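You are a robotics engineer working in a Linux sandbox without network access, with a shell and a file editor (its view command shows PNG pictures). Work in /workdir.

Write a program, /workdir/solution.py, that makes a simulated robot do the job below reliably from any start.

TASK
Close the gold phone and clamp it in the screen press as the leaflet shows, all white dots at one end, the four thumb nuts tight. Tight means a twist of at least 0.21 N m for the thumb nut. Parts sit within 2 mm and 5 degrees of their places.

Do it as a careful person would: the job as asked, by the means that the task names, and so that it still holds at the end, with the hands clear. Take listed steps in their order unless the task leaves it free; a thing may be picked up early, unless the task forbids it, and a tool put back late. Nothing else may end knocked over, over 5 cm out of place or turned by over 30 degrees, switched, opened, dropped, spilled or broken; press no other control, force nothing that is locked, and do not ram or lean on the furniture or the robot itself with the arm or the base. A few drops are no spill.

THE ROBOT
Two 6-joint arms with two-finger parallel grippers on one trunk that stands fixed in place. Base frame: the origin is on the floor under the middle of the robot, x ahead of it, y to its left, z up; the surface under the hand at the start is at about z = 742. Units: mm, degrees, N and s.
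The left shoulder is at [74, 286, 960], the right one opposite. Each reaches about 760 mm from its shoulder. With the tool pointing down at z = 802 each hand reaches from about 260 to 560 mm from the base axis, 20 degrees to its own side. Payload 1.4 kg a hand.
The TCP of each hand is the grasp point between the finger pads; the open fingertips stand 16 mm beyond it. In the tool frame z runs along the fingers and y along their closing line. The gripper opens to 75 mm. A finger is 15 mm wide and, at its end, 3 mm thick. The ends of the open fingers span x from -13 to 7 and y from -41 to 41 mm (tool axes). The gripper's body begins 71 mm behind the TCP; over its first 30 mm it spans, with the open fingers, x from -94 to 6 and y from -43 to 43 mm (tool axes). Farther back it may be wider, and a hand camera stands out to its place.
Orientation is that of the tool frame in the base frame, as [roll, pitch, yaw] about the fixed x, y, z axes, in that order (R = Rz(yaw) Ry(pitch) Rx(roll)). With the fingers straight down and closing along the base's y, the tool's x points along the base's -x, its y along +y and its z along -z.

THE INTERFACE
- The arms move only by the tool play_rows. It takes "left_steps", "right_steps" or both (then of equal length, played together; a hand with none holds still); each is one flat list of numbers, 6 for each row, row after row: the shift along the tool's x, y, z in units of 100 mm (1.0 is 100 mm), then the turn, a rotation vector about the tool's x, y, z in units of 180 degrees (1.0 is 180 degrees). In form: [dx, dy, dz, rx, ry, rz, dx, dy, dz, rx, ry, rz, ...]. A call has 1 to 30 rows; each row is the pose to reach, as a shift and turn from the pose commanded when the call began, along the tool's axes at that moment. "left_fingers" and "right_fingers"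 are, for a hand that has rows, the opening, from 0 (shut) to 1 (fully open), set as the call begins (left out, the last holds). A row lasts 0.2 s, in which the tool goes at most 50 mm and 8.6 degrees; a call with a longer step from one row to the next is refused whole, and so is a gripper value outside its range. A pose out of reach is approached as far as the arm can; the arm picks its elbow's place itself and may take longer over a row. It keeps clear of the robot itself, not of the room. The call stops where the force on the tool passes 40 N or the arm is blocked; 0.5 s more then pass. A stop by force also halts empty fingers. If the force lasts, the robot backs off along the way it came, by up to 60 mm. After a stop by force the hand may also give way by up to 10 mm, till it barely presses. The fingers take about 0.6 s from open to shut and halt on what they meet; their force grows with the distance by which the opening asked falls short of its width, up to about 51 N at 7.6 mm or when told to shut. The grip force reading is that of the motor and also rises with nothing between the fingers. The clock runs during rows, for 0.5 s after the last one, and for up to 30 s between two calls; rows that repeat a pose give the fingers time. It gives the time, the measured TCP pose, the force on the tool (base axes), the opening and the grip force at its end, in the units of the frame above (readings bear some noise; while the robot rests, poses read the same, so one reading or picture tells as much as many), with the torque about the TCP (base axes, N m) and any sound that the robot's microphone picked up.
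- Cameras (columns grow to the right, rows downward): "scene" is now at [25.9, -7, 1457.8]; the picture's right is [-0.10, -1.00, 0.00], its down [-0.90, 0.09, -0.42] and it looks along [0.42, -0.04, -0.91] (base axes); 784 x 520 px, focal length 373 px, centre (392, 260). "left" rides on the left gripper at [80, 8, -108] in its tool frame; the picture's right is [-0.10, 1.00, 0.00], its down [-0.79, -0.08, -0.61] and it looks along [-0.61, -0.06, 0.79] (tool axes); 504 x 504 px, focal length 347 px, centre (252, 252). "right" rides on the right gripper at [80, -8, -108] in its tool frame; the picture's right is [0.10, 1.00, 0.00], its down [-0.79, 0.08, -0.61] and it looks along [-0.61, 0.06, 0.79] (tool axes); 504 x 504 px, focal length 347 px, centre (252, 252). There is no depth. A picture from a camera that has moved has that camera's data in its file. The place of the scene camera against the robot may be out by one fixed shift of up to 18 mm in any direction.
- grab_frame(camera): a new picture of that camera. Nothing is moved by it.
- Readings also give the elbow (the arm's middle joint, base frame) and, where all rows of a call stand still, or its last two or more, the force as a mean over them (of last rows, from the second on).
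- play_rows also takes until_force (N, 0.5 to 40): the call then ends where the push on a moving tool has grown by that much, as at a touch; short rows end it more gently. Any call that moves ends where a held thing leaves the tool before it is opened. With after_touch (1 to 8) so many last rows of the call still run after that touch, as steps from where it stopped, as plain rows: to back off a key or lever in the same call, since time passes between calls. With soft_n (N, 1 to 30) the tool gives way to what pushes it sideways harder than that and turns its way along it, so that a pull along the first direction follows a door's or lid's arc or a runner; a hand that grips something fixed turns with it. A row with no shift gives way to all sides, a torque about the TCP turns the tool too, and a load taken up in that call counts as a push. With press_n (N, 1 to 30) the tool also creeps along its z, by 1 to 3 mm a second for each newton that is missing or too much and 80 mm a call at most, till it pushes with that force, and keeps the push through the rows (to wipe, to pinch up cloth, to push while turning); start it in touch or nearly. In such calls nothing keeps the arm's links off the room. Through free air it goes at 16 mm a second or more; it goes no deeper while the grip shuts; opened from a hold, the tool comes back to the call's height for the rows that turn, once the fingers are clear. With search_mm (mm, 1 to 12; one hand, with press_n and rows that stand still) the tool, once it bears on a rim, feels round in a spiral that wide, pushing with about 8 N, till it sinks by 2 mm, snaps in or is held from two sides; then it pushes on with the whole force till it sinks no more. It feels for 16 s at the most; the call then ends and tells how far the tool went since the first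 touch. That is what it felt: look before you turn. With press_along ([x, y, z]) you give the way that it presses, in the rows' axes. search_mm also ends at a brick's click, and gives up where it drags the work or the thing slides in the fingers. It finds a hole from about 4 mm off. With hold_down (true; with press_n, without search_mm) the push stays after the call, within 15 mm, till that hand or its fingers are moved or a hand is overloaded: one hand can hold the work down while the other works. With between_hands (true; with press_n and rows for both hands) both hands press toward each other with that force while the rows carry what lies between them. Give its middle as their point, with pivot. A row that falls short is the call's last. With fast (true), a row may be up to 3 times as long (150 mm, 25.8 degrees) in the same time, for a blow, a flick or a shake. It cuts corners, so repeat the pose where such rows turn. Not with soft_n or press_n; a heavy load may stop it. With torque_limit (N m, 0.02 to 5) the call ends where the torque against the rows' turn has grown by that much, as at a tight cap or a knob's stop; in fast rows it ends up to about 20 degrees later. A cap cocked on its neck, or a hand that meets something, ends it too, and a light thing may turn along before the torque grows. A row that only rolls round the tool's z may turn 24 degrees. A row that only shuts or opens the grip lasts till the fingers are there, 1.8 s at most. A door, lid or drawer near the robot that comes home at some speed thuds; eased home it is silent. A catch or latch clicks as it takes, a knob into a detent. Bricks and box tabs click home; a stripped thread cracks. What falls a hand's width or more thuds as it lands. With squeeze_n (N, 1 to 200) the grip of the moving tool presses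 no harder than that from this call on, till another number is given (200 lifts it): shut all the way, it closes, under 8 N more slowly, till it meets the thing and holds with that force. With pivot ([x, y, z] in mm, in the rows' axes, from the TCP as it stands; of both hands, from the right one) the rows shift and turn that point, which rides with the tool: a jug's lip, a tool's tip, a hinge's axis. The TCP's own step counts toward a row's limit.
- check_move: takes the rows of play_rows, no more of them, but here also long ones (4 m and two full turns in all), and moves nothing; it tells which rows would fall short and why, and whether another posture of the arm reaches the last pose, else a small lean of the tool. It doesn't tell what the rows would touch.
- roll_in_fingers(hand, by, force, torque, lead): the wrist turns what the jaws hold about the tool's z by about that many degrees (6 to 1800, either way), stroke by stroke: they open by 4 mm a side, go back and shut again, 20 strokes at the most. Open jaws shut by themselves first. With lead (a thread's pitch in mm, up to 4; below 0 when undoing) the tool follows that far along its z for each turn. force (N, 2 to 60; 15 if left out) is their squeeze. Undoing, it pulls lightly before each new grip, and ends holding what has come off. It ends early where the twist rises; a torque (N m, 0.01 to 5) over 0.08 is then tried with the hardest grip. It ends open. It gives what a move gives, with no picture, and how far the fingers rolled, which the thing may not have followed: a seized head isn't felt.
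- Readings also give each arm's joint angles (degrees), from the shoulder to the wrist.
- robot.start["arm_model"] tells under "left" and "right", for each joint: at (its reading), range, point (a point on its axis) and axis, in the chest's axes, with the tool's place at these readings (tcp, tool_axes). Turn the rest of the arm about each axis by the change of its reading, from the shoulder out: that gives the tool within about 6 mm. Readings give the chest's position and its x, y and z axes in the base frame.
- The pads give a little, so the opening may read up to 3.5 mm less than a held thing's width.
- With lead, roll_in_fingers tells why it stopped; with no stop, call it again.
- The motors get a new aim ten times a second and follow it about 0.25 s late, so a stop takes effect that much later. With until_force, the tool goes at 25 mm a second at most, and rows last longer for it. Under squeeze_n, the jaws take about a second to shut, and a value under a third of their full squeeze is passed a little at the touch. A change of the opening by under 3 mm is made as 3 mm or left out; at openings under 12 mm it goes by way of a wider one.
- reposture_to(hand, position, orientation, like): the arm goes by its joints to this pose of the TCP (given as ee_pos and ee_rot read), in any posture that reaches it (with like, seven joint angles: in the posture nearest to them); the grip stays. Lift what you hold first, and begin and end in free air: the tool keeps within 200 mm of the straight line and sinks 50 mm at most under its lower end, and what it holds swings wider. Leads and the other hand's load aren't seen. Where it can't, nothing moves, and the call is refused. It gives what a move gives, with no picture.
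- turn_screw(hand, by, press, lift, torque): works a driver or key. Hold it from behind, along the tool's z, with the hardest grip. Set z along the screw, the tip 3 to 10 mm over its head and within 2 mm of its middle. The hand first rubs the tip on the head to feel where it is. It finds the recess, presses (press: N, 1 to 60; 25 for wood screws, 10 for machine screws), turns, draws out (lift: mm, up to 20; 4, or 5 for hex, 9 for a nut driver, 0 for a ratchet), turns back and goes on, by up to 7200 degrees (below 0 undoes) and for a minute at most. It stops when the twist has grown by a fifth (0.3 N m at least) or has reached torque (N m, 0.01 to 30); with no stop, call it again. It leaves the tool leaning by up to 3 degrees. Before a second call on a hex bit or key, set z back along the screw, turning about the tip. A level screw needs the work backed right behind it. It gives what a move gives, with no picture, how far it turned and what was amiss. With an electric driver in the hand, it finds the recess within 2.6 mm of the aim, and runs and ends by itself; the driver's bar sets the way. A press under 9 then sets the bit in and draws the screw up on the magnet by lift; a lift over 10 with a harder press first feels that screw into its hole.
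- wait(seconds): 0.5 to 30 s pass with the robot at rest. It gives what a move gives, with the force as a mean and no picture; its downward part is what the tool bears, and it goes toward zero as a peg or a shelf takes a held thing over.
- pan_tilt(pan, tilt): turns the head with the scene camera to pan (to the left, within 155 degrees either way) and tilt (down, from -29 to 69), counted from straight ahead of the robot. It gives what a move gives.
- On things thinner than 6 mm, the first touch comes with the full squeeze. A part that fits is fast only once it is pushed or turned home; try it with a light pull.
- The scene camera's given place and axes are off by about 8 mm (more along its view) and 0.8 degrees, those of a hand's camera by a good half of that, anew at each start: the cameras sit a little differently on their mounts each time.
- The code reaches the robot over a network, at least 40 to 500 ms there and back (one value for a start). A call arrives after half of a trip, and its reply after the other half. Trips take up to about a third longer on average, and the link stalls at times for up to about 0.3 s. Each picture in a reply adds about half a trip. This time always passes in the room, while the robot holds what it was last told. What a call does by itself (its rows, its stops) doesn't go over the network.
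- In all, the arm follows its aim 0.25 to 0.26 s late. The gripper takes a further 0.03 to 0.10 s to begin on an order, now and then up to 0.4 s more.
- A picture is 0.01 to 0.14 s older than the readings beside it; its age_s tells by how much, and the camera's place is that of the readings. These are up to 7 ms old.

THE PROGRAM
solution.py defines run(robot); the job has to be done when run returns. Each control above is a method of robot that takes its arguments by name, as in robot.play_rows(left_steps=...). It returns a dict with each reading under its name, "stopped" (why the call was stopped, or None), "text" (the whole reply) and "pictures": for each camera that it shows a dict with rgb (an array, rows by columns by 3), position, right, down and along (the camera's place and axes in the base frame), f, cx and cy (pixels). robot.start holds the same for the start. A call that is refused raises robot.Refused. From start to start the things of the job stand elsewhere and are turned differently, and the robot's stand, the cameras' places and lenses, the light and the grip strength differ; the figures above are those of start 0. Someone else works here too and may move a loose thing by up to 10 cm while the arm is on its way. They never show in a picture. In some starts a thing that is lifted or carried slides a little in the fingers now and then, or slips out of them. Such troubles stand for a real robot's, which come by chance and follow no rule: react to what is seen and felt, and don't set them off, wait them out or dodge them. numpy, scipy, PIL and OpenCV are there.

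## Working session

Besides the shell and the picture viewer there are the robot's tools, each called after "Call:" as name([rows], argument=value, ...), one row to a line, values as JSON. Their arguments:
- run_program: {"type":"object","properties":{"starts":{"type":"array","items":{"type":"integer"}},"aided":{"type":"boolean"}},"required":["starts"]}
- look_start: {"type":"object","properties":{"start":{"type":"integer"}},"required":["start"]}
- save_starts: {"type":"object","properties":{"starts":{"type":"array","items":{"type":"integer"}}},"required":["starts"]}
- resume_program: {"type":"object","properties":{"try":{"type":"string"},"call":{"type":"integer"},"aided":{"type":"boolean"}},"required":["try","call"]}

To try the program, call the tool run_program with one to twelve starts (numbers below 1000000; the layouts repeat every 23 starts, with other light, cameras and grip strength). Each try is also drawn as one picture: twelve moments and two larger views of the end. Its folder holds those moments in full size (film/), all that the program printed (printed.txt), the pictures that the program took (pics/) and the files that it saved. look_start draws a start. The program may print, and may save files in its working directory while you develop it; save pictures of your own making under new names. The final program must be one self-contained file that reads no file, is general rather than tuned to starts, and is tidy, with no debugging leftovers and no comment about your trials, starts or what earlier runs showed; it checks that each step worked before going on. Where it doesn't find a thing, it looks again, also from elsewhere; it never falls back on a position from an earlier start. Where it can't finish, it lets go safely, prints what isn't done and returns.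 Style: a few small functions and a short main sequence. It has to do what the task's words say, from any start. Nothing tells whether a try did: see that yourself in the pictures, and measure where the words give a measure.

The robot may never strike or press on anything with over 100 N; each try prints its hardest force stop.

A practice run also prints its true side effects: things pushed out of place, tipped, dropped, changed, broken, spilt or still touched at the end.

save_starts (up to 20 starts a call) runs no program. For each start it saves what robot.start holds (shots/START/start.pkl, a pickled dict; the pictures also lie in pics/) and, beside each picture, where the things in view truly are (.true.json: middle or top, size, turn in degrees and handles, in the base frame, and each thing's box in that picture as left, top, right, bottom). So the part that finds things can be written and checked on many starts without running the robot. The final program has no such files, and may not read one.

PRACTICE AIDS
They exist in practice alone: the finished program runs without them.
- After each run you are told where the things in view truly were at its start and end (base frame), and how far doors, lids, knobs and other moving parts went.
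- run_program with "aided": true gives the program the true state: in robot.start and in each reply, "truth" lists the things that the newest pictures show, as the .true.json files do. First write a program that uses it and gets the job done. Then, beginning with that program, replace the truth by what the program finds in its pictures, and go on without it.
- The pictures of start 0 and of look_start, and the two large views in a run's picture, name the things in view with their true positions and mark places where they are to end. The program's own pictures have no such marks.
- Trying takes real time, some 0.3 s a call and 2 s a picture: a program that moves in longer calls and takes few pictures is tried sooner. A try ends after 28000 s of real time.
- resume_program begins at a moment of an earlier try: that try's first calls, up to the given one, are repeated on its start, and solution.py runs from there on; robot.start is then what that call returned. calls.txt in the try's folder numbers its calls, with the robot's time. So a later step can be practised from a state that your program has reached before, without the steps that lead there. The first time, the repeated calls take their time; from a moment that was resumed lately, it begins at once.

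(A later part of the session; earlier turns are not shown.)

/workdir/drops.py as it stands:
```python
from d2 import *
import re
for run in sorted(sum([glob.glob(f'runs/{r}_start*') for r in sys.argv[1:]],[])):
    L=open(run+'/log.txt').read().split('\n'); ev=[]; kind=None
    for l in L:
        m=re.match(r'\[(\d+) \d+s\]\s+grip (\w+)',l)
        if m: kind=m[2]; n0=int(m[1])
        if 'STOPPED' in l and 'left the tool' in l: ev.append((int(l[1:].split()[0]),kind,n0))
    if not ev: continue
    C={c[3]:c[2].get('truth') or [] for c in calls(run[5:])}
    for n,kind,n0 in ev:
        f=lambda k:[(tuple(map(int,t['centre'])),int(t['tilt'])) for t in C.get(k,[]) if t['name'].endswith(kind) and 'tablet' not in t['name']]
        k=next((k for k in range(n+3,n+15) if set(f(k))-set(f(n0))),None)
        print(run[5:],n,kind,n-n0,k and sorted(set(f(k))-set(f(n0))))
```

```bash
cd /workdir && cat faults.txt && for s in 44 45 46 47 48 49 50 51 52 53 54 55; do echo "== $s"; grep -h "TROUBLE" runs/032_start$s/log.txt | cut -c1-120 | head -20; done; python3 drops.py 032 2>&1 | tail -20
```

```text
{}
== 44
== 45
[655 1018s] TROUBLE the nut is not where it was
[771 1218s] TROUBLE the nut has to be taken another way
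[797 1272s] TROUBLE the nut is not where it was
[805 1284s] TROUBLE the nut has to be taken another way
[898 1410s] TROUBLE the nut does not go down
[960 1485s] TROUBLE the nut does not go down
== 46
[149 257s] TROUBLE the board is not where it was
[612 1032s] TROUBLE the nut does not go down
== 47
[115 211s] TROUBLE the left arm was stopped: stopped in row 7 (left hand): the held thing left the tool; the commanded p
[142 288s] TROUBLE not found: board
[169 371s] TROUBLE not found: board
[196 452s] TROUBLE not found: board
[223 534s] TROUBLE not found: board
[250 611s] TROUBLE not found: board
[277 689s] TROUBLE not found: board
[304 768s] TROUBLE not found: board
[331 848s] TROUBLE not found: board
[358 926s] TROUBLE not found: board
[385 1004s] TROUBLE not found: board
[412 1082s] TROUBLE not found: board
[439 1167s] TROUBLE not found: board
[466 1249s] TROUBLE not found: board
== 48
[317 459s] TROUBLE the nut has slipped out
[401 610s] TROUBLE the nut has slipped out
[476 747s] TROUBLE the nut is not where it was
[501 784s] TROUBLE the nut has slipped out
[511 799s] TROUBLE the nut is not where it was
[559 858s] TROUBLE the nut does not go down
[654 1022s] TROUBLE the left arm was stopped: stopped in row 5 (left hand): the arm was blocked (hand on something outsi
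[661 1032s] TROUBLE the left arm was stopped: stopped in row 5 (left hand): the arm was blocked (hand on something outsi
[668 1042s] TROUBLE the left arm was stopped: stopped in row 6 (left hand): the force on the tool passed its limit at 67
[675 1052s] TROUBLE the left arm was stopped: stopped in row 5 (left hand): the arm was blocked (hand on something outsi
[682 1061s] TROUBLE the left arm was stopped: stopped in row 6 (left hand): the force on the tool passed its limit at 66
[689 1071s] TROUBLE the left arm was stopped: stopped in row 6 (left hand): the force on the tool passed its limit at 56
[696 1081s] TROUBLE the left arm was stopped: stopped in row 4 (left hand): the force on the tool passed its limit at 47
[703 1091s] TROUBLE the left arm was stopped: stopped in row 7 (left hand): the force on the tool passed its limit at 57
[710 1101s] TROUBLE the left arm was stopped: stopped in row 6 (left hand): the force on the tool passed its limit at 61
[717 1112s] TROUBLE the left arm was stopped: stopped in row 5 (left hand): the arm was blocked (hand on something outsi
[724 1123s] TROUBLE the left arm was stopped: stopped in row 6 (left hand): the force on the tool passed its limit at 64
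[731 1134s] TROUBLE the left arm was stopped: stopped in row 7 (left hand): the force on the tool passed its limit at 51
[754 1171s] TROUBLE the nut was not gripped
[765 1194s] TROUBLE the left arm was stopped: stopped in row 9 (left hand): the arm was blocked (hand on something outsi
== 49
== 50
== 51
[504 827s] TROUBLE the left arm was stopped: stopped in row 7 (left hand): the held thing left the tool; the commanded p
[522 856s] TROUBLE the nut was not gripped
[534 877s] TROUBLE the nut has to be taken another way
[550 906s] TROUBLE the nut was not gripped
[562 924s] TROUBLE the nut was not gripped
[577 947s] TROUBLE the nut was not gripped
[593 974s] TROUBLE the nut was not gripped
[606 994s] TROUBLE the nut was not gripped
[618 1012s] TROUBLE the nut was not gripped
[630 1031s] TROUBLE the nut was not gripped
[642 1049s] TROUBLE the nut was not gripped
[656 1070s] TROUBLE the nut was not gripped
[670 1091s] TROUBLE the nut was not gripped
[682 1110s] TROUBLE the nut was not gripped
== 52
[138 256s] TROUBLE the board has to be taken another way
[197 380s] TROUBLE the left arm was stopped: stopped in row 27 (left hand): the held thing left the tool; the commanded 
[215 417s] TROUBLE the board has slipped out
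[235 452s] TROUBLE the board was not gripped
[312 564s] TROUBLE the board does not go down
[393 693s] TROUBLE the board does not go down
[482 832s] TROUBLE the board does not go down
[503 874s] TROUBLE the board was not gripped
[518 907s] TROUBLE the board has slipped out
[528 928s] TROUBLE the board is not where it was
[540 950s] TROUBLE the board was not gripped
== 53
[45 86s] TROUBLE the pad has slipped out
[270 421s] TROUBLE the pad has slipped out
== 54
[567 1041s] TROUBLE the nut is not where it was
[573 1050s] TROUBLE the nut is not where it was
== 55
[246 363s] TROUBLE the screen has to be taken another way
[252 373s] TROUBLE the screen is not where it was
032_start47 115 board 3 [((376, 93, 744), 180)]
032_start51 504 nut 3 [((578, 65, 755), 90)]
032_start52 197 board 3 [((422, 209, 768), 4)]
```

```bash
cd /workdir && cat s/f_bench.py s/h_skills.py s/z_main.py; cat lg.sh fl.sh trk.py
```

```text
# ---------------------------------------------------------------- the bench as the robot knows it

KINDS = ("base", "plate", "pad", "pad", "screen", "phone", "battery", "nut", "nut", "nut", "nut", "board")
LYING = (4, 4, 0.1, 0.1, 0.1, 5)
EXACT, NOWHERE = np.zeros(6), shift(z=-SURFACE)
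LEAST_MERIT = {"nut": 1.15, "battery": 1.05, "board": 0.85, "phone": 0.75}


class Bench:
    """The robot, the mat and the parts, and the ways to look at them."""

    def __init__(self, robot):
        self.robot, self.belief = robot, Belief()
        self.room = Node(self.belief, None, np.eye(4), EXACT, DECK)
        self.arms = [Arm(robot, side, self.room) for side in SHOULDER]
        self.arms[1].other, self.arms[0].other = self.arms
        self.head, self.place = (Node(self.belief, self.room, np.eye(4), EXACT) for _ in range(2))
        self.mat, self.rails, *self.parts = [Node(self.belief, self.room, NOWHERE, EXACT, SHAPES[kind], kind)
                                             for kind in ("mat", "rails", *KINDS)]
        self.base, self.plate = self.parts[:2]

    def scenery(self):
        hands = [node for arm in self.arms for node in (arm.tool, *arm.fingers)]
        return [self.mat, self.room, *hands, *[thing for thing in (self.rails, *self.parts) if thing.pose[2, 3] > 0]]

    def picture(self, arm):
        """A view from a hand, taken once the arm has stopped swinging."""
        for _ in range(5):
            picture = self.robot.grab_frame(camera=arm.side)["pictures"][arm.side]
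            swing = to_twist(inv(arm.measured @ arm.camera.local) @ camera_pose(picture))
            if norm(swing[:3]) < 2 and norm(swing[3:]) < 0.35:
                break
            dev_log("  swinging", swing)  #DEV
            arm.rest()
        travelled = norm((arm.joints - arm.pictured) * (1, 1, 0.5, 0.5, 0.5, 0.3))
        arm.tool.forget(min(1.0, 0.1 + travelled / 40), SLACK)
        arm.pictured = arm.joints
        return View(picture, arm.camera)

    def overview(self, pan, down):
        self.robot.pan_tilt(pan=pan, tilt=down)
        self.robot.wait(seconds=0.5)
        picture = self.robot.grab_frame(camera="scene")["pictures"]["scene"]
        self.head.hang(self.room, camera_pose(picture), (12, 12, 15, 0.6, 0.6, 0.6))
        return View(picture, self.head)

    def track(self, view, schedule):
        """Fits all that is known to a view, and turns round the parts that show their mark at the other end."""
        things = self.scenery()
        wanted = [thing for thing in things if thing.kind != "robot" or thing.parent is view.camera.parent]
        align(view, things, wanted, schedule)
        for part in self.parts:
            marked = part.kind not in SYMMETRY and part.parent is self.room and view.camera is not self.head
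            if marked and part.seen > WELL_SEEN and part.match > GOOD_MATCH and view.shows_reversed(things, part):
                dev_log("REVERSED", part.kind)  #DEV
                self.lay(part, part.pose @ turn(Z, 180.0))
                align(view, things, [part], NEAR)
        dev_view(self, view)  #DEV

    def look(self, arm, part):
        """Updates the belief from a hand's view; with more doubt if the part at work or the press fits poorly."""
        view, before = self.picture(arm), self.belief.save()
        self.track(view, NEAR)
        matches = {thing: thing.match for thing in (part, self.base) if thing.seen > WELL_SEEN}
        if min(matches.values(), default=1) < SURE_MATCH:
            first = self.belief.save()
            self.belief.restore(before)
            arm.tool.doubt((3, 3, 3, 0.7, 0.7, 0.7))
            self.base.doubt((3, 3, 0, 0, 0, 3))
            part.doubt((4, 4, 1.5, 3, 3, 6))
            self.track(view, WIDE)
            dev_log("  second look", list(matches.values()), [thing.match for thing in matches])  #DEV
            if sum(thing.match - match for thing, match in matches.items()) < 0.08:
                self.belief.restore(first)
        return view

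    def lay(self, part, pose):
        """Takes a part to lie at a pose: flat if that is all on the mat, else the more roughly the more it leans."""
        corners = apply(inv(self.mat.pose) @ pose, part.shape.grid(2, 2, 0))
        flat = part is self.mat or (np.abs(corners) < (*(self.mat.shape.half + 3), 1)).all()
        lean = min(8.0, 2.5 + tilt(pose) / 4)
        part.hang(self.room, pose, LYING if flat else (4, 4, 1 + lean / 4, lean, lean, 3 + lean))

    def on_bench(self, pose, margin=0):
        x, y, _ = apply(inv(self.mat.pose), pose[:3, 3])
        return abs(x) < 210 - margin and margin - 320 < y < 290 - margin

    def supports(self, part):
        return [thing for thing in self.scenery() if thing.kind != "robot" and thing is not part and not thing.rests_on(part)]

    def settled(self, view, part, pose):
        """Where a part that is seen at this pose truly lies: along the line of sight, where it meets what is there."""
        sight = pose[:3, 3] - view.camera.pose[:3, 3]
        poses = shift(*np.outer(sight / sight[Z], SURFACE + np.arange(60, -4, -2) - pose[2, 3])) @ pose
        foot = apply(poses, 0.85 * part.shape.grid(13, 7, 0))
        sunk = (tops(self.supports(part), foot) > foot[..., Z] - 1).mean(1)
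        return poses[np.argmax(sunk >= min(0.07, sunk.max()))]

    def perches(self, view, part, pose):
        """The ways in which a part that is seen at this pose may lean on other things."""
        steps = {"nut": (20, 45, 90), "board": (18, 38, 58), "battery": (18, 38, 58)}.get(part.kind, (10, 24))
        way, angle = combinations(range(0, 360, 45), steps)
        leaning = shift(z=0.6 * part.shape.face) @ turn(Z, way) @ turn(X, angle) @ turn(Z, -way) @ shift(z=-0.6 * part.shape.face)
        return [self.settled(view, part, one) for one in pose @ leaning]

    def try_pose(self, view, part, pose, strayed):
        """How well a part fits a view when it is matched from this pose on, and the belief that results."""
        before = self.belief.save()
        for _ in range(1 + (tilt(pose) > 30)):
            self.lay(part, pose)
            align(view, self.scenery(), [part], NEAR if view.camera is not self.head or part is self.mat else FINE)
            pose = part.pose
        credible = part.seen > WELL_SEEN and (not strayed or part.kind == "nut" or view.shows_face(self.scenery(), part))
        result = part.match * credible, self.belief.save()
        self.belief.restore(before)
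        return result

    def check_side(self, view, nut):
        """Takes a nut to lie the other way up if that fits the view better."""
        turned = nut.pose @ shift(z=nut.shape.face) @ turn(X, 180.0)
        match, belief = self.try_pose(view, nut, turned, False)
        if match > max(SURE_MATCH, nut.match, self.try_pose(view, nut, nut.pose, False)[0]):
            dev_log("OTHER SIDE", match, nut.match)  #DEV
            self.belief.restore(belief)

    def guesses(self, view, part, around, radius, strayed):
        """Likeness and pose of the few spots in a view that look most like a part."""
        before = self.belief.save()
        ground = [thing for thing in self.scenery() if thing is not part and (thing is self.mat or thing.rests_on(part))]
        others = [thing for thing in self.scenery()
                  if thing not in (part, *ground) and (not strayed or thing.kind in ("robot", part.kind))]
        part.hang(self.room, shift(*around) @ turn(Z, heading(part.pose)), LYING)
        found = [(likeness, pose) for likeness, pose in likely_poses(view, part, ground, others, radius, 12)
                 if (self.on_bench(pose) if ground else pose[:2, 0] @ pose[:2, 3] > 0)]
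        self.belief.restore(before)
        return [(likeness, pose) for likeness, pose in found[:3] if likeness > max(0.12, 0.7 * found[0][0])]

    def find(self, view, part, around, radius, strayed=False):
        """Seeks a part in a view, near a point at the height of its foot. One that has strayed may lie on others."""
        def rate(likeness, poses):
            for pose in poses:
                match, belief = self.try_pose(view, part, pose, strayed)
                options.append((match + likeness, belief))
                dev_find(self, part, belief, match, likeness)  #DEV

        least = LEAST_MERIT.get(part.kind, 0.9) + 0.1 * (strayed and part.kind != "nut")
        options, guesses = [(least, self.belief.save())], self.guesses(view, part, around, radius, strayed)
        for likeness, pose in guesses:
            rate(likeness, [pose, self.settled(view, part, pose)] if strayed else [pose])
        for likeness, pose in guesses[:2]:
            if strayed and part is not self.base and max(merit for merit, _ in options) < likeness + 0.85:
                rate(likeness - 0.1, self.perches(view, part, pose))
        merit, belief = max(options, key=lambda option: option[0])
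        self.belief.restore(belief)
        dev_log("found" if merit > least else "not found", part.kind, part.pose[:3, 3], heading(part.pose), tilt(part.pose), part.match, merit, len(options))  #DEV
        return merit > least


# ---------------------------------------------------------------- looking round

HEAD_POSES = ((10, 55), (20, 60), (0, 50))
WRIST_POSES = ((0, 0, 0, 140), (20, 20, 50, 110), (-10, -20, -50, 110), (25, -15, 0, 100))


def travel(bench, arm, goal, load=None, wanted_gap=22.0):
    """Takes an arm round the obstacles to these joint angles, gently at both ends."""
    speed = (35, 7.5) if load else (50, 14)
    path = np.vstack([arm.joints, arm.spaced([arm.joints, *route(bench, arm, np.array(goal), load, wanted_gap)], *speed)])
    setting_out, arriving = 0.6 * path[0] + 0.4 * path[1], path[-1] + np.outer((0.45, 0.15, 0), path[-2] - path[-1])
    arm.follow([setting_out, *path[1:-1], *arriving], *np.multiply(speed, 1.05))


def withdraw(arm, height=LIFT, **options):
    arm.follow([raised(arm, arm.tool.pose, height)], pace=10, **options)


def is_parked(arm):
    return np.abs(arm.joints - PARKED[arm.side]).max() < 5


def park(bench, arm):
    if not is_parked(arm):
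        travel(bench, arm, PARKED[arm.side], wanted_gap=40)


def fold_arms(bench):
    """Takes the arms out of the head's view, drawing each in before it turns."""
    for arm in bench.arms:
        arm.follow([np.r_[arm.joints[0], PARKED[arm.side][1:]], np.array(PARKED[arm.side])])


def hover(bench, arm, points, weights, wrist):
    """Takes a hand, with the wrist in a given pose, to where its camera shows most of some points."""
    lean, swing, roll, height = map(float, wrist)
    places = apply(bench.mat.pose, combinations(np.arange(-160, 120, 20), np.arange(-240, 200, 20), (height,)).T)
    poses = (shift(*places.T) @ turn(Z, bearing_of(arm.side, places))
             @ turn(Y, 180 - lean) @ turn(X, swing) @ turn(Z, roll))
    sights = apply(inv(poses @ arm.camera.local), points)
    off = norm(sights[..., :2] / np.maximum(sights[..., 2:], 1) - (0, -0.3), axis=-1)
    cost = 100 * strain(arm, obstacles(bench, arm, roomy=True), poses, FULL_OPENING, 70) - np.exp(-5 * off ** 2) @ weights
    park(bench, arm.other)
    if np.isfinite(cost.min()):
        travel(bench, arm, arm.solve(poses[cost.argmin()]), wanted_gap=50)


def views(bench, last_seen):
    """Views of the bench: from the head, then from the hands, first of where things were last seen."""
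    for arm in bench.arms:
        park(bench, arm)
    for pan, down in HEAD_POSES:
        yield bench.overview(pan, down)
    for point in (*last_seen, *apply(bench.mat.pose, 0.6 * bench.mat.shape.grid(2, 3, 0))):
        if point[2] > 0:
            arm = min(bench.arms, key=lambda one: abs(norm(point - SHOULDER[one.side]) - 450))
            hover(bench, arm, [point], [100], (15, 0, 0, 120))
            yield bench.picture(arm)


def is_plain(part):
    """Whether the last view left no doubt about a part."""
    return part.seen > WELL_SEEN and part.match > 0.85 and tilt(part.pose) < 15


def survey(bench, missing, strayed=False):
    """Looks round until the missing things are found."""
    for view in views(bench, [thing.pose[:3, 3] for thing in missing]):
        if bench.mat not in missing:
            bench.track(view, NEAR if view.camera is bench.head else WIDE)
        elif not bench.find(view, bench.mat, (450, 100, SURFACE), 300):
            continue
        for part in bench.parts:
            if part not in missing and part.parent is bench.room and part.seen > WELL_SEEN and part.match < GOOD_MATCH:
                bench.find(view, part, part.pose[:3, 3], 130)
        height = {"screen": RAIL_HEIGHT * (not strayed)}
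        missing = [part for part in bench.parts if part in missing and not is_plain(part)
                   and not bench.find(view, part, apply(bench.mat.pose, (0, 0, height.get(part.kind, 0))), 370, strayed)]
        dev_view(bench, view)  #DEV
        if not missing:
            return
    raise Trouble("not found: " + ", ".join(thing.kind for thing in missing))


def calibrate(bench, arm):
    """Looks at the parts with the wrist bent several ways, which teaches the arm's errors."""
    sizes = [norm(part.shape.half) for part in bench.parts]
    for wrist, opening in zip(WRIST_POSES, (FULL_OPENING, 25, 50, FULL_OPENING)):
        hover(bench, arm, [part.pose[:3, 3] for part in bench.parts], sizes, wrist)
        arm.grip(opening)
        view = bench.picture(arm)
        if wrist is WRIST_POSES[0]:
            align(view, [arm.tool, *arm.fingers], arm.fingers, NEAR)
        bench.track(view, WIDE)


# ---------------------------------------------------------------- the job

def get_ready(bench):
    fold_arms(bench)
    survey(bench, [bench.mat, *bench.parts])
    for arm in bench.arms[::-1]:
        calibrate(bench, arm)
    bench.rails.hang(bench.room, levelled(bench.parts[KINDS.index("screen")].pose, SURFACE), EXACT)
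    dev_mark(bench, "calibrated")  #DEV


def leaflet(bench):
    """The steps in their order. Each part gets the heading of the base, which puts all white dots at one end."""
    base, plate, pad, second_pad, screen, phone, battery, *nuts, board = bench.parts
    return [("finding the parts", get_ready),
            ("first pad", fit, pad, base, Seat((0, 0, 16.5), guides=8, play=1.3)),
            ("phone", fit, phone, base, Seat((0, 0, 21.7), guides=3, play=1.3)),
            ("board", fit, board, phone, Seat((*BOARD_POCKET, 1.3), guides=1.5, play=0.9)),
            ("battery", fit, battery, phone, Seat((*BATTERY_POCKET, 1.3), guides=1.5, play=0.9)),
            ("screen", fit, screen, phone, Seat((0, 0, 6.3), guides=1, play=0.9)),
            ("second pad", cover, second_pad, phone),
            ("plate", fit, plate, base, Seat((0, 0, 36), guides=19, play=1.3, gap=1.5)),
            *[("a nut", fit_nut, nut, stud) for nut, stud in zip(nuts, STUDS[[0, 2, 1, 3]])],
            ("tightening the nuts", tighten_all, nuts)]


def stand_clear(bench):
    for arm in bench.arms:
        try:
            if any(part.parent is arm.tool for part in bench.parts) or arm.tool.pose[2, 3] < SURFACE + 80:
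                free_hand(bench, arm)
            park(bench, arm)
        except (Trouble, bench.robot.Refused) as trouble:
            print(f"The {arm.side} hand is not clear: {trouble}.")


def run(robot):
    robot = DevRobot(robot)  #DEV
    bench = Bench(robot)
    steps = leaflet(bench)
    dev_resume(bench, steps)  #DEV
    for done, (_, action, *details) in enumerate(steps):
        _DEV["left"] = len(steps) - done  #DEV
        try:
            action(bench, *details)
        except (Trouble, robot.Refused) as trouble:
            print(f"Stopped: {trouble}. Not done:", ", ".join(step[0] for step in steps[done:]))
            break
    stand_clear(bench)
    bench.overview(*HEAD_POSES[0])  #DEV
    dev_mark(bench, "end")  #DEV
#!/bin/bash
# lg.sh run [from to] : short log
grep -v "steer\|route\| pic \|twist\|stroke \| gap \|pick miss\|  grip\|find " /workdir/runs/$1/log.txt | sed 's/np.float64(\([0-9.]\{1,4\}\)[0-9e-]*)/\1/g; s/  */ /g' | awk -v a=${2:-0} -v b=${3:-99999} '{n=substr($1,2)+0; if(n>=a&&n<=b)print}' | cut -c1-${W:-150}
#!/bin/bash
sed 's/np.float64(\([0-9.]\{1,4\}\)[0-9e-]*)/\1/g; s/  */ /g' /workdir/runs/$1/log.txt | awk -v a=${2:-0} -v b=${3:-99999} '{n=substr($1,2)+0; if(n>=a&&n<=b)print}' | cut -c1-${W:-160}
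"""trk.py run a b kind... : true track (base frame offsets) of moving parts"""
from d2 import *
run,a,b=sys.argv[1],int(sys.argv[2]),int(sys.argv[3]); seen=set(); out=[]; B=None
for nm,kw,r,n in calls(run):
    T=[t for t in r.get('truth') or [] if 'tablet' not in t['name']]
    B=next((t for t in T if 'press base' in t['name']),B)
    for t in T:
        k=t['name'].split()[-1]
        if k in sys.argv[4:] and B:
            d=apply(turn(Z,-B['yaw']),np.subtract(t['centre'],(*B['centre'][:2],742)))
            key=(k,*(np.array(t['centre'])//2),t['yaw']//3,t.get('tilt',0)//3)
            if key not in seen and a<=n<=b: out.append('%d:%s %.0f,%.0f,%.0f y%d t%d'%(n,k[:3],*d,(t['yaw']-B['yaw']+180)%360-180,t.get('tilt',0)))
            seen.add(key)
print(' | '.join(out[:40]))
```

```bash
cd /workdir && W=170 ./fl.sh 032_start51 498 565 | grep -v "route\| pic " | head -90; python3 trk.py 032_start51 495 700 nut
```

```text
[498 819s] steer [-1.09 -0.26 -1.13 0.17 0.09 -0.31]
[498 819s] steer [-1.09 -0.26 -3.83 0.17 0.09 -0.31]
[499 820s] steer [-1.48 0.03 -2.13 0.41 0.02 -0.22]
[500 822s] steer [-0.16 -0.33 0.51 0.29 -0.26 -0.16]
[500 822s] pick miss [-0.16 -0.33 1.21 0.29 -0.26 -0.16]
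[501 823s] grip nut 28.00 25.20
[502 823s] held [ 1.58 -0.01 0.73 0.2 0.42 -0.31] 0.86
[504 827s] STOPPED stopped in row 7 (left hand): the held thing left the tool; the commanded pose is now the measured one
[504 827s] TROUBLE the left arm was stopped: stopped in row 7 (left hand): the held thing left the tool; the commanded pose is now the measured one
[504 827s] MARK trouble
[511 838s] find nut [572.19 69.69 742. ] 3.53 0.00 0.60 31.06 0.53
[511 838s] find nut [572.19 69.69 742. ] 3.53 0.00 0.60 31.06 0.53
[511 838s] find nut [566.42 70.46 745.39] 4.06 22.27 0.58 28.29 0.43
[511 838s] find nut [564.21 73.63 748.94] 2.77 45.98 0.64 25.79 0.43
[511 838s] find nut [567.13 77.86 754.09] -1.67 88.88 0.58 21.51 0.43
[511 838s] find nut [564.87 70.12 745.71] 5.67 21.99 0.72 28.03 0.43
[511 838s] find nut [563.35 73.66 751.14] 13.04 40.12 0.70 23.36 0.43
[511 838s] find nut [559.86 74.03 752.51] 51.22 93.06 0.67 27.98 0.43
[511 838s] find nut [564.51 68.52 745.81] 3.17 23.06 0.76 26.81 0.43
[511 838s] find nut [561.56 69. 750.86] 3.46 39.41 0.80 22.33 0.43
[511 838s] find nut [557.93 66.81 752.38] 1.54 88.94 0.86 30.39 0.43
[511 838s] find nut [565.95 66.71 745.82] 0.84 23.92 0.74 28.17 0.43
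[511 838s] find nut [563.62 64.35 750.5 ] -6.26 45.42 0.86 22.65 0.43
[511 838s] find nut [561.83 61.24 753.48] -40.49 86.40 0.96 27.93 0.43
[511 838s] find nut [569.29 66.46 746.25] 3.38 21.18 0.59 28.42 0.43
[511 838s] find nut [567.81 61.34 750.19] -2.53 50.74 0.85 23.23 0.43
[511 838s] find nut [569.12 57.39 754.12] 0.76 88.19 0.68 25.27 0.43
[511 838s] find nut [572.14 67.89 746.88] 5.02 20.44 0.56 29.40 0.43
[511 838s] find nut [573.17 61.5 752.61] 50.73 91.07 0.55 22.30 0.43
[511 838s] find nut [570.32 66.39 745.66] 3.29 20.52 0.51 29.11 0.43
[511 838s] find nut [571.44 66.71 748.86] 3.55 44.20 0.53 26.84 0.43
[511 838s] find nut [577.56 66.76 754.61] 174.64 91.92 0.61 25.69 0.43
[511 838s] find nut [568.28 69.07 745.08] 1.57 22.24 0.53 29.05 0.43
[511 838s] find nut [569.65 71.31 748.96] -5.86 44.80 0.52 26.71 0.43
[511 838s] find nut [573.89 75.53 754.01] -40.41 88.65 0.83 24.22 0.43
[511 838s] found nut [561.83 61.24 753.48] -40.49 86.40 0.96 1.39 27
[511 838s] turn up left 86.40 340.00 41.00 113.00 0.31
[512 840s] vantage 0.48 340.00 24.00 100.00 0.00
[517 849s] steer [-0.78 2.69 -1.89 0.25 0.19 -0.01]
[518 850s] steer [ 0.05 0.09 -0.68 -0. -0.24 -0.19]
[518 850s] steer [ 0.05 0.09 -3.38 -0. -0.24 -0.19]
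[519 852s] steer [ 0.05 0.59 -3.16 0.1 -0.18 -0.12]
[520 853s] steer [-0.26 0.48 -1.65 0.02 -0.03 -0.17]
[521 854s] steer [ 0.25 0.64 -0.17 -0.08 -0.1 -0.14]
[521 854s] pick miss [ 0.25 0.64 0.53 -0.08 -0.1 -0.14]
[522 856s] grip nut 28.00 14.80
[522 856s] TROUBLE the nut was not gripped
[522 856s] MARK trouble
[529 868s] find nut [568.51 74.93 753.55] -15.12 84.32 0.78 23.16 0.37
[529 868s] find nut [561.89 68.41 749.23] -52.53 44.14 0.62 23.50 0.37
[529 868s] find nut [561.07 74.72 752.43] -75.61 88.64 0.76 27.02 0.37
[529 868s] find nut [564.5 63.86 745.8 ] -54.66 23.40 0.54 25.75 0.37
[529 868s] find nut [563.71 66.2 751.88] -60.95 44.36 0.53 22.17 0.37
[529 868s] find nut [558.29 65.24 752.84] -104.27 92.71 0.57 30.15 0.37
[529 868s] find nut [562.79 64.55 750.63] -47.56 46.47 0.70 22.15 0.37
[529 868s] find nut [560.55 59.91 752.94] -45.27 87.50 0.76 28.75 0.37
[529 868s] find nut [564.77 60.55 749.23] -39.54 53.50 0.66 22.75 0.37
[529 868s] find nut [565.55 58.58 753.22] -13.54 90.10 0.86 27.21 0.37
[529 868s] find nut [570.32 59.79 751.09] 122.64 94.39 0.64 19.98 0.37
[529 868s] find nut [573.67 65.32 750.21] -102.52 93.66 0.63 22.11 0.37
[529 868s] found nut [565.55 58.58 753.22] -13.54 90.10 0.86 1.23 27
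[529 868s] turn up left 90.10 340.00 41.00 83.71 0.46
[530 870s] vantage 0.48 340.00 24.00 100.00 0.00
[534 877s] TROUBLE the nut has to be taken another way
[534 877s] MARK trouble
[541 890s] find nut [571.84 75.3 753.52] -24.23 89.31 0.79 22.14 0.37
[541 890s] find nut [563.42 69.8 748.83] -17.70 46.37 0.56 24.23 0.37
[541 890s] find nut [564.94 75.95 753.39] 19.52 93.12 0.83 26.91 0.37
[541 890s] find nut [564.04 68.74 751.45] -28.48 44.16 0.55 22.38 0.37
[541 890s] find nut [558.62 68.5 752.45] 143.76 93.39 0.51 28.51 0.37
[541 890s] find nut [565.79 62.43 746.3 ] -30.60 22.76 0.52 26.19 0.37
[541 890s] find nut [562.9 65.15 751.22] -34.27 42.24 0.58 22.35 0.37
[541 890s] find nut [559.24 61.42 752.81] -73.43 89.70 0.62 29.97 0.37
[541 890s] find nut [566.9 59.98 751.68] -30.92 50.63 0.74 22.07 0.37
[541 890s] find nut [563.67 58.96 753.52] -24.00 86.00 0.86 26.49 0.37
[541 890s] find nut [570. 59.25 753.13] 14.21 88.33 0.74 21.68 0.37
[541 890s] find nut [572.52 61.76 750.14] 147.01 93.04 0.64 21.29 0.37
[541 890s] found nut [563.67 58.96 753.52] -24.00 86.00 0.86 1.23 27
[541 890s] turn up left 86.00 340.00 41.00 93.40 0.33
[542 892s] vantage 0.48 340.00 24.00 100.00 0.00
[547 902s] steer [-0.26 0.34 -2.3 -0.11 0.28 -0.02]
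[547 902s] steer [-0.26 0.34 -5. -0.11 0.28 -0.02]
[548 903s] steer [ 0.16 -0.1 -1.54 -0.24 0.12 0.01]
[549 904s] steer [ 0.46 -0.52 -0.07 -0.28 0.03 -0.09]
[549 904s] pick miss [ 0.46 -0.52 0.63 -0.28 0.03 -0.09]
[550 906s] grip nut 28.00 14.80
[550 906s] TROUBLE the nut was not gripped
[550 906s] MARK trouble
[553 910s] turn up left 88.71 340.00 41.00 92.56 0.14
[554 911s] vantage 0.48 340.00 24.00 100.00 0.00
501:nut -229,119,8 y-13 t1 | 503:nut -226,120,29 y-13 t1 | 504:nut -144,29,13 y-3 t90 | 505:nut -144,29,13 y-3 t90 | 522:nut -146,29,13 y29 t94 | 524:nut -145,29,13 y20 t90 | 550:nut -146,29,13 y30 t92 | 552:nut -147,29,13 y26 t90 | 562:nut -147,29,13 y30 t91 | 577:nut -147,32,13 y25 t91 | 606:nut -147,31,13 y25 t90
```

```bash
cd /workdir && cat s/g_plan.py
```

```text
# ---------------------------------------------------------------- planning

FINGER_BALLS = np.array([(4, 1, 13, 3), (-3, 1, 13, 3), (3, 2, 3, 4), (-9, 2, 3, 4), (1, 4, -10, 6), (-19, 4, -10, 6),
                         (-2, 8, -28, 10), (-32, 10, -28, 11), (-5, 12, -50, 15), (-40, 12, -50, 15),
                         (-78, 5, -55, 17)], float)
HAND_BALLS = np.array([*[(x, y, -80, 23) for x in (-12, -76) for y in (-27, 27)], (-44, 0, -115, 36),
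                       (88, 0, -120, 24), (45, 0, -100, 15)], float)
ARM_BALLS = {3: np.array([(-30, 0, z, 45) for z in (60, 130, 200)], float),
             4: np.array([(0, 0, 0, 50), (0, 0, 74, 42), (-62, 0, 74, 45), (-50, 0, 25, 40)], float)}
TIP_HEIGHT = {"screen": -0.7, "plate": 8.0, "nut": 4.0}
ROUND_WIDTH = {"plate": 27.5, "nut": 28.0}
DECK_SPACE = ((-200, -440, 800), (160, 440, 900))
WALL, LIFT, MOST_FOLD, DETOUR, AWKWARD = -319.0, 32.0, 204.0, 1.5, 3.0


def block(pose, low, high):
    """An obstacle box, as the pose that maps the room into it and its half size."""
    low, high = np.array(low, float), np.array(high, float)
    return inv(pose @ shift(*(low + high) / 2)), (high - low) / 2


def balls(frames, opening, load=None):
    """Centres and radii of the balls that cover an arm and the part in its hand."""
    hand = [(FINGER_BALLS + (0, opening / 2, 0, 0)) * (1, way, 1, 1) for way in (1, -1)] + [HAND_BALLS]
    if load:
        hand.append(np.c_[apply(inv(load.parent.pose) @ load.pose, load.shape.grid(5, 3, 2)), np.full(15, 3)])
    groups = {**ARM_BALLS, 7: np.vstack(hand)}
    return (np.concatenate([apply(frames[link], group[:, :3]) for link, group in groups.items()], -2),
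            np.concatenate([group[:, 3] for group in groups.values()]))


def part_blocks(bench, skip, roomy):
    """The press and the loose parts. `roomy` fills the space between the studs."""
    base = bench.base.pose
    blocks = [block(base, (-90, -61, 0), (90, 61, STUD_TOP if roomy else 8)),
              *[block(base @ shift(*stud), (-4, -4, 0), (4, 4, STUD_TOP - 8)) for stud in STUDS],
              *[block(base @ shift(*corner * (57, 24)), (-10, -10, 0), (10, 10, GUIDE_TOP)) for corner in CORNERS
                if skip and skip.kind in ("pad", "phone")]]
    blocks += [block(bench.rails.pose, rail.corners.min(0), rail.corners.max(0)) for rail in bench.rails.shape.solids]
    for part in bench.parts[1:]:
        if part is not skip and (part.parent is bench.room or part.kind in ROUND_WIDTH):
            corners = np.vstack([solid.corners for solid in part.shape.solids])
            bodies = [solid.corners for solid in part.shape.solids[:2]] if part.kind == "plate" else [corners]
            blocks += [block(part.pose, body.min(0) - (0, 0, 10), body.max(0) - (0, 0, 2.5)) for body in bodies]
    return blocks


def obstacles(bench, arm, skip=None, roomy=False):
    """Bench, wall, leaflet, the robot's deck and shoulder, the other arm and the parts."""
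    mat, other = bench.mat.pose, arm.other
    centres, radii = balls(other.frames(np.array(PARKED[other.side])), FULL_OPENING)
    return [block(mat, (-205, -330, -99), (500, 900, -7)), block(mat, (-205, 300, -9), (200, 900, 25)),
            block(mat, (-900, -600, -99), (900, WALL, 900)),
            block(mat @ shift(x=180) @ turn(Y, 27), (0, -330, 0), (200, 900, 300)),
            block(np.eye(4), *DECK_SPACE), block(shift(*SHOULDER[arm.side]), (-50, -50, -60), (50, 50, 100)),
            block(np.eye(4), (centres - radii[:, None]).min(0), (centres + radii[:, None]).max(0)),
            *part_blocks(bench, skip, roomy)]


def clearance(blocks, centres, radii):
    least = np.full(centres.shape[:-2], np.inf)
    for into, half in blocks:
        beyond = np.abs(apply(into, centres)) - half
        distance = norm(np.maximum(beyond, 0), axis=-1) + np.minimum(beyond.max(-1), 0)
        least = np.minimum(least, (distance - radii).min(-1))
    return least


def elbow_room(arm, blocks, joints, opening, load=None):
    """An arm's clearance. The robot itself keeps off its deck by the bare readings, so these count too."""
    as_read = clearance([block(np.eye(4), *DECK_SPACE)], *balls(chained(link_steps(arm.side, joints)), opening))
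    return np.minimum(clearance(blocks, *balls(arm.frames(joints), opening, load)), as_read - 5)


def strain(arm, blocks, poses, opening, wanted_gap=6.0):
    """How awkward each tool pose is; infinite where the arm cannot be there."""
    joints = arm.solve(poses, 3)
    margin = np.minimum(joints - JOINT_LOW, JOINT_HIGH - joints)
    cost = (np.maximum(0, 1 - margin / (8, 8, 8, 8, 30, 8)) ** 2).sum(-1) + (joints[..., 4] / 70) ** 2
    cost += (np.maximum(0, 55 - joints[..., 2]) / 45) ** 2
    gap, possible = np.full(cost.shape, -1.0), (margin > 0).all(-1)
    gap[possible] = elbow_room(arm, blocks, joints[possible], opening)
    return np.where(gap > 0, cost + 2 * np.maximum(0, 1 - gap / wanted_gap) ** 2, np.inf)


def raised(arm, pose, height):
    """Joint angles over a pose; where the arm is too short for that, it swings up from the shoulder."""
    joints = arm.solve(shift(z=height) @ pose)
    if (joints > JOINT_LOW - 1).all() and (joints < JOINT_HIGH + 1).all():
        return joints
    reach = norm(pose[:2, 3] - SHOULDER[arm.side][:2]) - CRANK
    return arm.solve(pose) - (0, np.degrees(height / reach), 0, 0, 0, 0)


def vantage(bench, arm, pose):
    """Joint angles, on the way to a pose, at which the hand's camera has a good view of what is there."""
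    azimuth, lean, distance, short = combinations(range(0, 360, 20), range(-12, 37, 12), (70, 100, 135, 170), (0, 50, 100))
    poses = shift(*pose[:3, 3]) @ turn(Z, azimuth) @ turn(Y, 180 - lean) @ shift(short, 0, -distance)
    over_deck = np.maximum(0, 230 - (poses @ arm.camera.local)[:, 0, 3])
    cost = (strain(arm, obstacles(bench, arm, roomy=True), poses, arm.opening, 30) + over_deck / 30 + short / 70
            + np.abs(lean) / 50 + np.abs(distance - 100) / 200 + norm(poses[:, :3, 1] - pose[:3, 1], axis=1) / 2)
    dev_log("vantage", cost.min(), azimuth[cost.argmin()], lean[cost.argmin()], distance[cost.argmin()], short[cost.argmin()])  #DEV
    return arm.solve(poses[cost.argmin()]) if np.isfinite(cost.min()) else raised(arm, pose, LIFT)


def route(bench, arm, goal, load=None, wanted_gap=22.0):
    """Joint angles that lead to a goal, with the hand lifted and drawn in as far as the obstacles need."""
    share = np.linspace(0, 1, 25)
    rise, fold, ramp, delay = combinations((0, 3, 6, 10, 15, 22, 32, 45), (0, 0.7, 1.3, 1.9), (0.17, 0.5), (0, 0.15))
    ahead = np.clip((share - delay[:, None]) / (1 - 2 * delay[:, None]), 0, 1)
    bulge = np.minimum(1, np.minimum(share, 1 - share) / ramp[:, None]) * rise[:, None]
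    lift = np.outer(fold, (0, 0, 1, -1, 0, 0)) + (0, -1, 0, 1, 0, 0)
    paths = arm.joints + ahead[..., None] * (goal - arm.joints) + bulge[..., None] * lift[:, None]
    paths = np.clip(paths, JOINT_LOW - 2, JOINT_HIGH + 1)
    paths[..., 3] = np.minimum(paths[..., 3], MOST_FOLD - paths[..., 2])
    gap = elbow_room(arm, obstacles(bench, arm, load, roomy=True), paths, arm.opening, load)
    steps = norm(np.diff(balls(arm.frames(paths), arm.opening, load)[0], axis=1), axis=-1).max(-1)
    cost = (steps * (1 + 30 * np.maximum(0, 1 - np.minimum(gap[:, 1:], gap[:, :-1]) / wanted_gap) ** 2)).sum(1)
    best = cost.argmin()
    dev_log("route", rise[best], fold[best], gap[best].min(), gap[best, [0, -1]])  #DEV
    if gap[best].min() < min(0, gap[best, 0], gap[best, -1]) - 2:
        raise Trouble(f"the {arm.side} arm has no free way")
    bends = norm(np.diff(paths[best], 2, axis=0), axis=1) > 1e-6
    return [*paths[best, 1:-1][bends], goal]


def leaning_holds(offset, height, azimuth, lean):
    """Tool poses whose lowest fingertip corner is at a height, leaning away from the camera."""
    tip = np.where(lean > 0, 7, -5) * np.sin(np.radians(lean))
    return shift(offset, 0, height + tip) @ turn(Z, azimuth) @ turn(Y, 180.0 - lean) @ shift(z=-16)


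def holds_on(part):
    """Tool poses, in a part's frame, that hold it across its width, and how poor a hold each one is."""
    step = {"nut": 15, "plate": 30, "board": 90}.get(part.kind, 180)
    spare = part.shape.half[0] - 14
    offsets = np.linspace(-spare, spare, 7) if step == 180 else (0,)
    offset, azimuth, lean = combinations(offsets, np.arange(0, 360, step), np.arange(-24, 49, 8))
    on_stack = part.kind in ("pad", "phone", "screen") and part.pose[2, 3] > SURFACE + 19
    height = TIP_HEIGHT.get(part.kind, 0.0) + 2.4 * on_stack
    blind = np.cos(np.radians(azimuth)) ** 2 * (part.kind == "plate")
    return leaning_holds(offset, height, azimuth, lean), (offset / 50) ** 2 + ((lean - 4) / 30) ** 2 + blind


def width_in(part, hold):
    """A part's width between the fingers."""
    return ROUND_WIDTH.get(part.kind) or 2 * part.shape.half[np.abs(hold[:2, 1]).argmax()]


def free_spots(bench, part, count=90):
    """Poses on the mat with room round the part."""
    x, y, angle = combinations(np.arange(-160, 161, 16), np.arange(-260, 261, 20), np.arange(0, 360, 15))
    spots = shift(x, y, 0) @ turn(Z, angle)
    outline = part.shape.grid(9, 5, 1)
    spots = bench.mat.pose @ spots[(np.abs(apply(spots, outline))[..., :2] < bench.mat.shape.half - 4).all((1, 2))]
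    spots = np.random.default_rng(len(spots)).permutation(spots)[:5000]
    gap = clearance(part_blocks(bench, part, roomy=True), apply(spots, outline), 0)
    return spots[np.argsort(-np.minimum(gap, 22), kind="stable")[:min(count, (gap > 8).sum())]]


def efforts(bench, part, poses, spare):
    """How awkward it is to hold a part, by pose, arm and hold, with the fingers open by `spare` more than it needs."""
    holds, poor = holds_on(part)
    width = max(width_in(part, hold) for hold in holds)
    return np.stack([strain(arm, obstacles(bench, arm, part), poses[:, None] @ holds, width + spare)
                     for arm in bench.arms], 1) + poor / 2


def least_effort(bench, part):
    return efforts(bench, part, part.pose[None], 10).min()


def plan_transfer(bench, part, parent, places, tried):
    """Arm, hold, parent and place for the next move of a part: one of its places, or a spot for a better hold."""
    holds, taking = holds_on(part)[0], efforts(bench, part, part.pose[None], 10)
    for arm, hold in tried:
        taking[0, bench.arms.index(arm)] += 0.2 * (norm((holds - hold)[:, :3, :3], axis=(1, 2)) < 0.7)
    placing = efforts(bench, part, parent.pose @ places, 4) * (1 if part.kind == "nut" else 3)
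    stops, costs = places, taking + placing
    if costs.min() > taking.min() + placing.min() + DETOUR or not np.isfinite(costs.min()):
        spots = free_spots(bench, part)
        there = efforts(bench, part, spots, 14)
        onward = np.minimum((there + placing.min(0)).min((1, 2)), there.min((1, 2)) + placing.min() + 3 * DETOUR)
        stops, costs = np.vstack([stops, spots]), np.vstack([costs, taking + there + onward[:, None, None] + DETOUR])
    if not np.isfinite(costs.min()):
        raise Trouble(f"the {part.kind} cannot be brought to its place")
    stop, arm, hold = np.unravel_index(costs.argmin(), costs.shape)
    dev_log("plan", part.kind, bench.arms[arm].side, "direct" if stop < len(places) else "via", "off %.0f az %.0f lean %.0f" % (holds[hold][0, 3], heading(holds[hold]), 180 - tilt(holds[hold])), taking.min(), placing.min(), costs.min(), bench.arms[arm].solve(part.pose @ holds[hold]).round(), bench.arms[arm].solve((parent.pose if stop < len(places) else np.eye(4)) @ stops[stop] @ holds[hold]).round())  #DEV
    return bench.arms[arm], holds[hold], parent if stop < len(places) else bench.room, stops[stop]


def pushes_on(part):
    """Points just outside a part's outline, the shifts of a fingertip from there, and where each leaves the part."""
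    side, along, slant, length, gap = combinations(range(0, 360, 90), (-0.7, 0, 0.7), range(-40, 41, 20), (25, 45), (12, 20))
    outward, sideways = np.moveaxis(turn(Z, side)[:, :3, :2], -1, 0)
    level = levelled(part.pose, part.pose[2, 3] - 2)
    points = apply(level, (outward + along[:, None] * sideways) * (*part.shape.half, 0))
    ways = -(level @ turn(Z, side + slant))[:, :3, 0]
    levers, moves = points - level[:3, 3], ways * length[:, None]
    spin = np.cross(levers, moves)[:, 2] / ((levers ** 2).sum(1) + 0.35 * (part.shape.half ** 2).sum())
    ends = shift(*(points + moves).T) @ turn(Z, np.degrees(spin)) @ shift(*-points.T) @ part.pose
    return points - gap[:, None] * ways, moves + (gap[:, None] - 2) * ways, ends


def pointing(bearing):
    """Poses of the shut hand, leaning out along about this bearing, with its lowest corner at the origin."""
    azimuth, lean, roll = combinations(range(-24, 25, 12), (15, 35, 47, 54, 61), (-90, -65, -40, 0, 40, 65, 90))
    hands = turn(Z, bearing + azimuth) @ turn(Y, 180 - lean) @ turn(Z, roll)
    tips = apply(hands, combinations((7, -5), (2, -2), (16,)).T)
    return shift(*-tips[np.arange(len(tips)), tips[..., 2].argmin(1)].T) @ hands


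def remoteness(bench, part, poses):
    """How awkward a part is to hold at each pose, how far it is from easy reach and how near the wall."""
    reach = np.min([norm(poses[:, :3, 3] - shoulder, axis=1) for shoulder in SHOULDER.values()], 0)
    by_wall = np.maximum(0, WALL + 80 - (inv(bench.mat.pose) @ poses)[:, Y, 3])
    return np.minimum(efforts(bench, part, poses, 10).min((1, 2)), 6) + np.abs(reach - 450) / 15 + by_wall / 30


def plan_push(bench, part):
    """The cost of the best push that makes a part easier to hold, and its arm, start in the part's frame and shift."""
    starts, moves, ends = pushes_on(part)
    gains = remoteness(bench, part, part.pose[None]) - remoteness(bench, part, ends)
    crowded = np.maximum(0, 4 - clearance(obstacles(bench, bench.arms[0], part), apply(ends, part.shape.grid(9, 5, 1)), 0))
    least, plan = np.inf, None
    for arm in bench.arms:
        before, after = obstacles(bench, arm), obstacles(bench, arm, part)
        for k in np.flatnonzero((gains > 0.3) & [bench.on_bench(end, margin=20) for end in ends]):
            hands = shift(*starts[k]) @ pointing(bearing_of(arm.side, starts[k]))
            riding_up = np.minimum(0, hands[:, :3, 2] @ moves[k]) / norm(moves[k])
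            cost = (strain(arm, before, hands, 0) + strain(arm, after, shift(*moves[k]) @ hands, 0)
                    + 2 * riding_up ** 2 + crowded[k] / 3 - gains[k])
            if cost.min() < least:
                least, plan = cost.min(), (arm, inv(part.pose) @ hands[cost.argmin()], moves[k])
                note = (arm.side, least, gains[k], crowded[k], apply(inv(part.pose), starts[k]), moves[k], heading(ends[k]), 180 - tilt(hands[cost.argmin()]), arm.solve(hands[cost.argmin()]).round(), riding_up[cost.argmin()])  #DEV
    dev_log("push", part.kind, *(note if plan else ["none"]))  #DEV
    return least, plan


def in_the_way(bench, part, push_cost):
    """The nearest loose part, if any, without which this one could be held, or pushed much more easily."""
    loose = [other for other in bench.parts[1:] if other is not part and other.parent is bench.room]
    for other in sorted(loose, key=lambda other: norm(other.pose[:3, 3] - part.pose[:3, 3]))[:3]:
        saved = bench.belief.save()
        other.hang(bench.room, NOWHERE, EXACT)
        helps = least_effort(bench, part) < AWKWARD or plan_push(bench, part)[0] < push_cost - DETOUR
        bench.belief.restore(saved)
        if helps:
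            return other
    return None
```

```bash
cd /workdir && grep " pic " runs/032_start51/log.txt | awk '{n=substr($1,2)+0; if(n>=504&&n<=556)print}' | cut -c1-150; cat zoom.py; cat sv.py; grep -n "nut" s/b_shapes.py
```

```text
[511 838s]   pic 105 mat:0.88/24 base:0.95/70 plate:0.93/125 nut:0.96/37 nut:0.00/31 nut:1.00/35 nut:1.00/40
[511 838s]   pic 105 mat:0.88/24 base:0.95/70 plate:0.93/125 nut:0.96/37 nut:0.96/28 nut:1.00/35 nut:1.00/40
[514 844s]   pic 106 mat:0.66/11 robot:0.75/47 robot:0.90/46 base:0.80/23 plate:0.91/63 nut:0.86/67
[516 847s]   pic 107 mat:0.85/7 robot:0.91/45 robot:0.81/54 base:0.00/13 plate:0.84/23 nut:0.41/6
[529 868s]   pic 108 mat:0.88/24 base:0.95/70 plate:0.93/124 nut:0.96/37 nut:0.75/29 nut:1.00/35 nut:1.00/40
[529 868s]   pic 108 mat:0.88/24 base:0.95/70 plate:0.93/124 nut:0.96/37 nut:0.86/27 nut:1.00/35 nut:1.00/40
[532 874s]   pic 109 mat:0.80/11 robot:0.71/47 robot:0.87/46 base:0.81/26 plate:0.93/63 nut:0.90/55
[534 877s]   pic 110 mat:1.00/6 robot:0.92/54 robot:0.78/54 base:0.92/13 plate:0.92/22
[541 890s]   pic 111 mat:0.89/24 base:0.95/70 plate:0.93/124 nut:0.96/37 nut:0.82/27 nut:1.00/35 nut:1.00/40
[541 890s]   pic 111 mat:0.89/24 base:0.95/70 plate:0.93/124 nut:0.96/37 nut:0.86/26 nut:1.00/35 nut:1.00/40
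[544 896s]   pic 112 mat:0.74/11 robot:0.72/47 robot:0.87/46 base:0.80/25 plate:0.91/62 nut:0.94/64
[546 899s]   pic 113 mat:0.70/9 robot:0.94/49 robot:0.79/53 base:0.69/12 plate:0.97/28 nut:0.83/34
[556 914s]   pic 114 mat:0.77/11 robot:0.74/47 robot:0.88/47 base:0.81/25 plate:0.92/63 nut:0.67/51
"""zoom.py kind size cols run:pic ... : raw + overlay close-ups round a part"""
from d2 import *
kind,size,cols=sys.argv[1],int(sys.argv[2]),int(sys.argv[3]); ims=[]; G={}
for a in sys.argv[4:]:
    run,i=a.split(':'); G.setdefault(run,None); G[run]=G[run] or static(run); v,T=G[run](int(i))
    t=max([t for t in T if t.name==kind],key=lambda t:t.seen)
    p=v.project(apply(t.pose,np.vstack([s.corners for s in t.shape.solids])))[0]; c=(p.min(0)+p.max(0))/2; r=np.ptp(p,axis=0).max()/2+12; s=size/(2*r)
    M=np.array([[s,0,size/2-s*c[0]],[0,s,size/2-s*c[1]]])
    im=cv2.warpAffine(v.rgb[:,:,::-1].astype(np.uint8),M,(size,size),flags=cv2.INTER_CUBIC); im=(255*(im/max(100,np.percentile(im,99.5))).clip(0,1)**.7).astype(np.uint8)
    E=Edges(v,T,[t],1,3)
    if len(E.owner):
        off,q=E.nearest(np.zeros(len(E.owner)),1)
        for pp,o,qq in zip(E.pixels@M[:,:2].T+M[:,2],off,q): cv2.circle(im,(int(round(pp[0])),int(round(pp[1]))),1,(0,255,0) if abs(o)<1.3 and qq>.5 else (255,0,255),-1)
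    cv2.putText(im,a+' %.2f'%t.match,(4,16),0,.5,(0,255,255),1); ims.append(im)
cv2.imwrite('/workdir/pics/m.png',mont(ims,cols))
"""sv.py run cols scale [crop=x0,x1,y0,y1] [raw] pics..."""
from d2 import *
run,cols,scale=sys.argv[1],int(sys.argv[2]),float(sys.argv[3]); a=sys.argv[4:]; crop=None; raw=False
if a[0].startswith('crop='): crop=[int(x) for x in a.pop(0)[5:].split(',')]
if a[0]=='raw': raw=True; a.pop(0)
g=static(run); ims=[]
for i in map(int,a):
    if i not in g.keys: continue
    v,T=g(i)
    if raw:
        im=cv2.resize(v.rgb[:,:,::-1].astype(np.uint8),None,fx=scale,fy=scale,interpolation=cv2.INTER_CUBIC)
        if crop: im=im[int(crop[2]*scale):int(crop[3]*scale),int(crop[0]*scale):int(crop[1]*scale)].copy()
    else: im=draw(v,T,scale=scale,crop=crop)
    cv2.putText(im,str(i),(4,16),0,.6,(0,255,255),2); ims.append(im)
cv2.imwrite('/workdir/pics/m.png',mont(ims,cols))
111:    "nut": Shape(1.5, prism(disc(0, 0, 13.8, 15), 5, 15, BRASS, shade=0.6),
119:SYMMETRY = {"pad": 180, "plate": 180, "nut": 8}
```

```bash
cd /workdir && sed -n 108,122p s/b_shapes.py; python3 sv.py 032_start51 3 0.9 106 107 109 112 113 114 2>&1 | tail -3
```

```text
                     prism(box(21.6, 30.3, -14.9, 14.9), 4, 4.1, (60, 120, 205)),
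                     prism(box(-27.9, 33.7, -16.9, 16.9), 0.7, 4, (175, 175, 178), shade=0.55),
                     prism(box(-34, -27.9, -17, 17), 1, 2.8, (205, 135, 55), shade=0.85)),
    "nut": Shape(1.5, prism(disc(0, 0, 13.8, 15), 5, 15, BRASS, shade=0.6),
                 prism(disc(0, 0, 4.2), -0.1, 15.1, (30, 22, 10), trust=0.7),
                 prism(disc(0, 0, 7.5), 0, 5, BRASS, shade=0.7, trust=0.7)),
    "board": Shape(1.5, prism(box(-14.85, 14.85, -17.9, 17.9), 0.3, 2.3, (35, 85, 50), shade=0.75),
                   prism(box(8.45, 13.7, -7.2, 7.2), 2.3, 2.5, (200, 110, 45)),
                   prism(box(-13, 5.1, -16.15, 16.15), 2.3, 4, (150, 148, 142), shade=0.5)),
    "rails": Shape(3, *[prism(box(x - 3, x + 3, -25, 25), 0, RAIL_HEIGHT, CHARCOAL, trust=0) for x in (40, -40)]),
}
SYMMETRY = {"pad": 180, "plate": 180, "nut": 8}
FINGERS = {side: finger(side) for side in (1, -1)}
PALM = Shape(1, prism(box(-94, 9, -90, 90), -100, -55, CHARCOAL, trust=0))
DECK = Shape(1, prism(box(-200, 178, -455, 455), 870, 895, CHARCOAL, trust=0))
```

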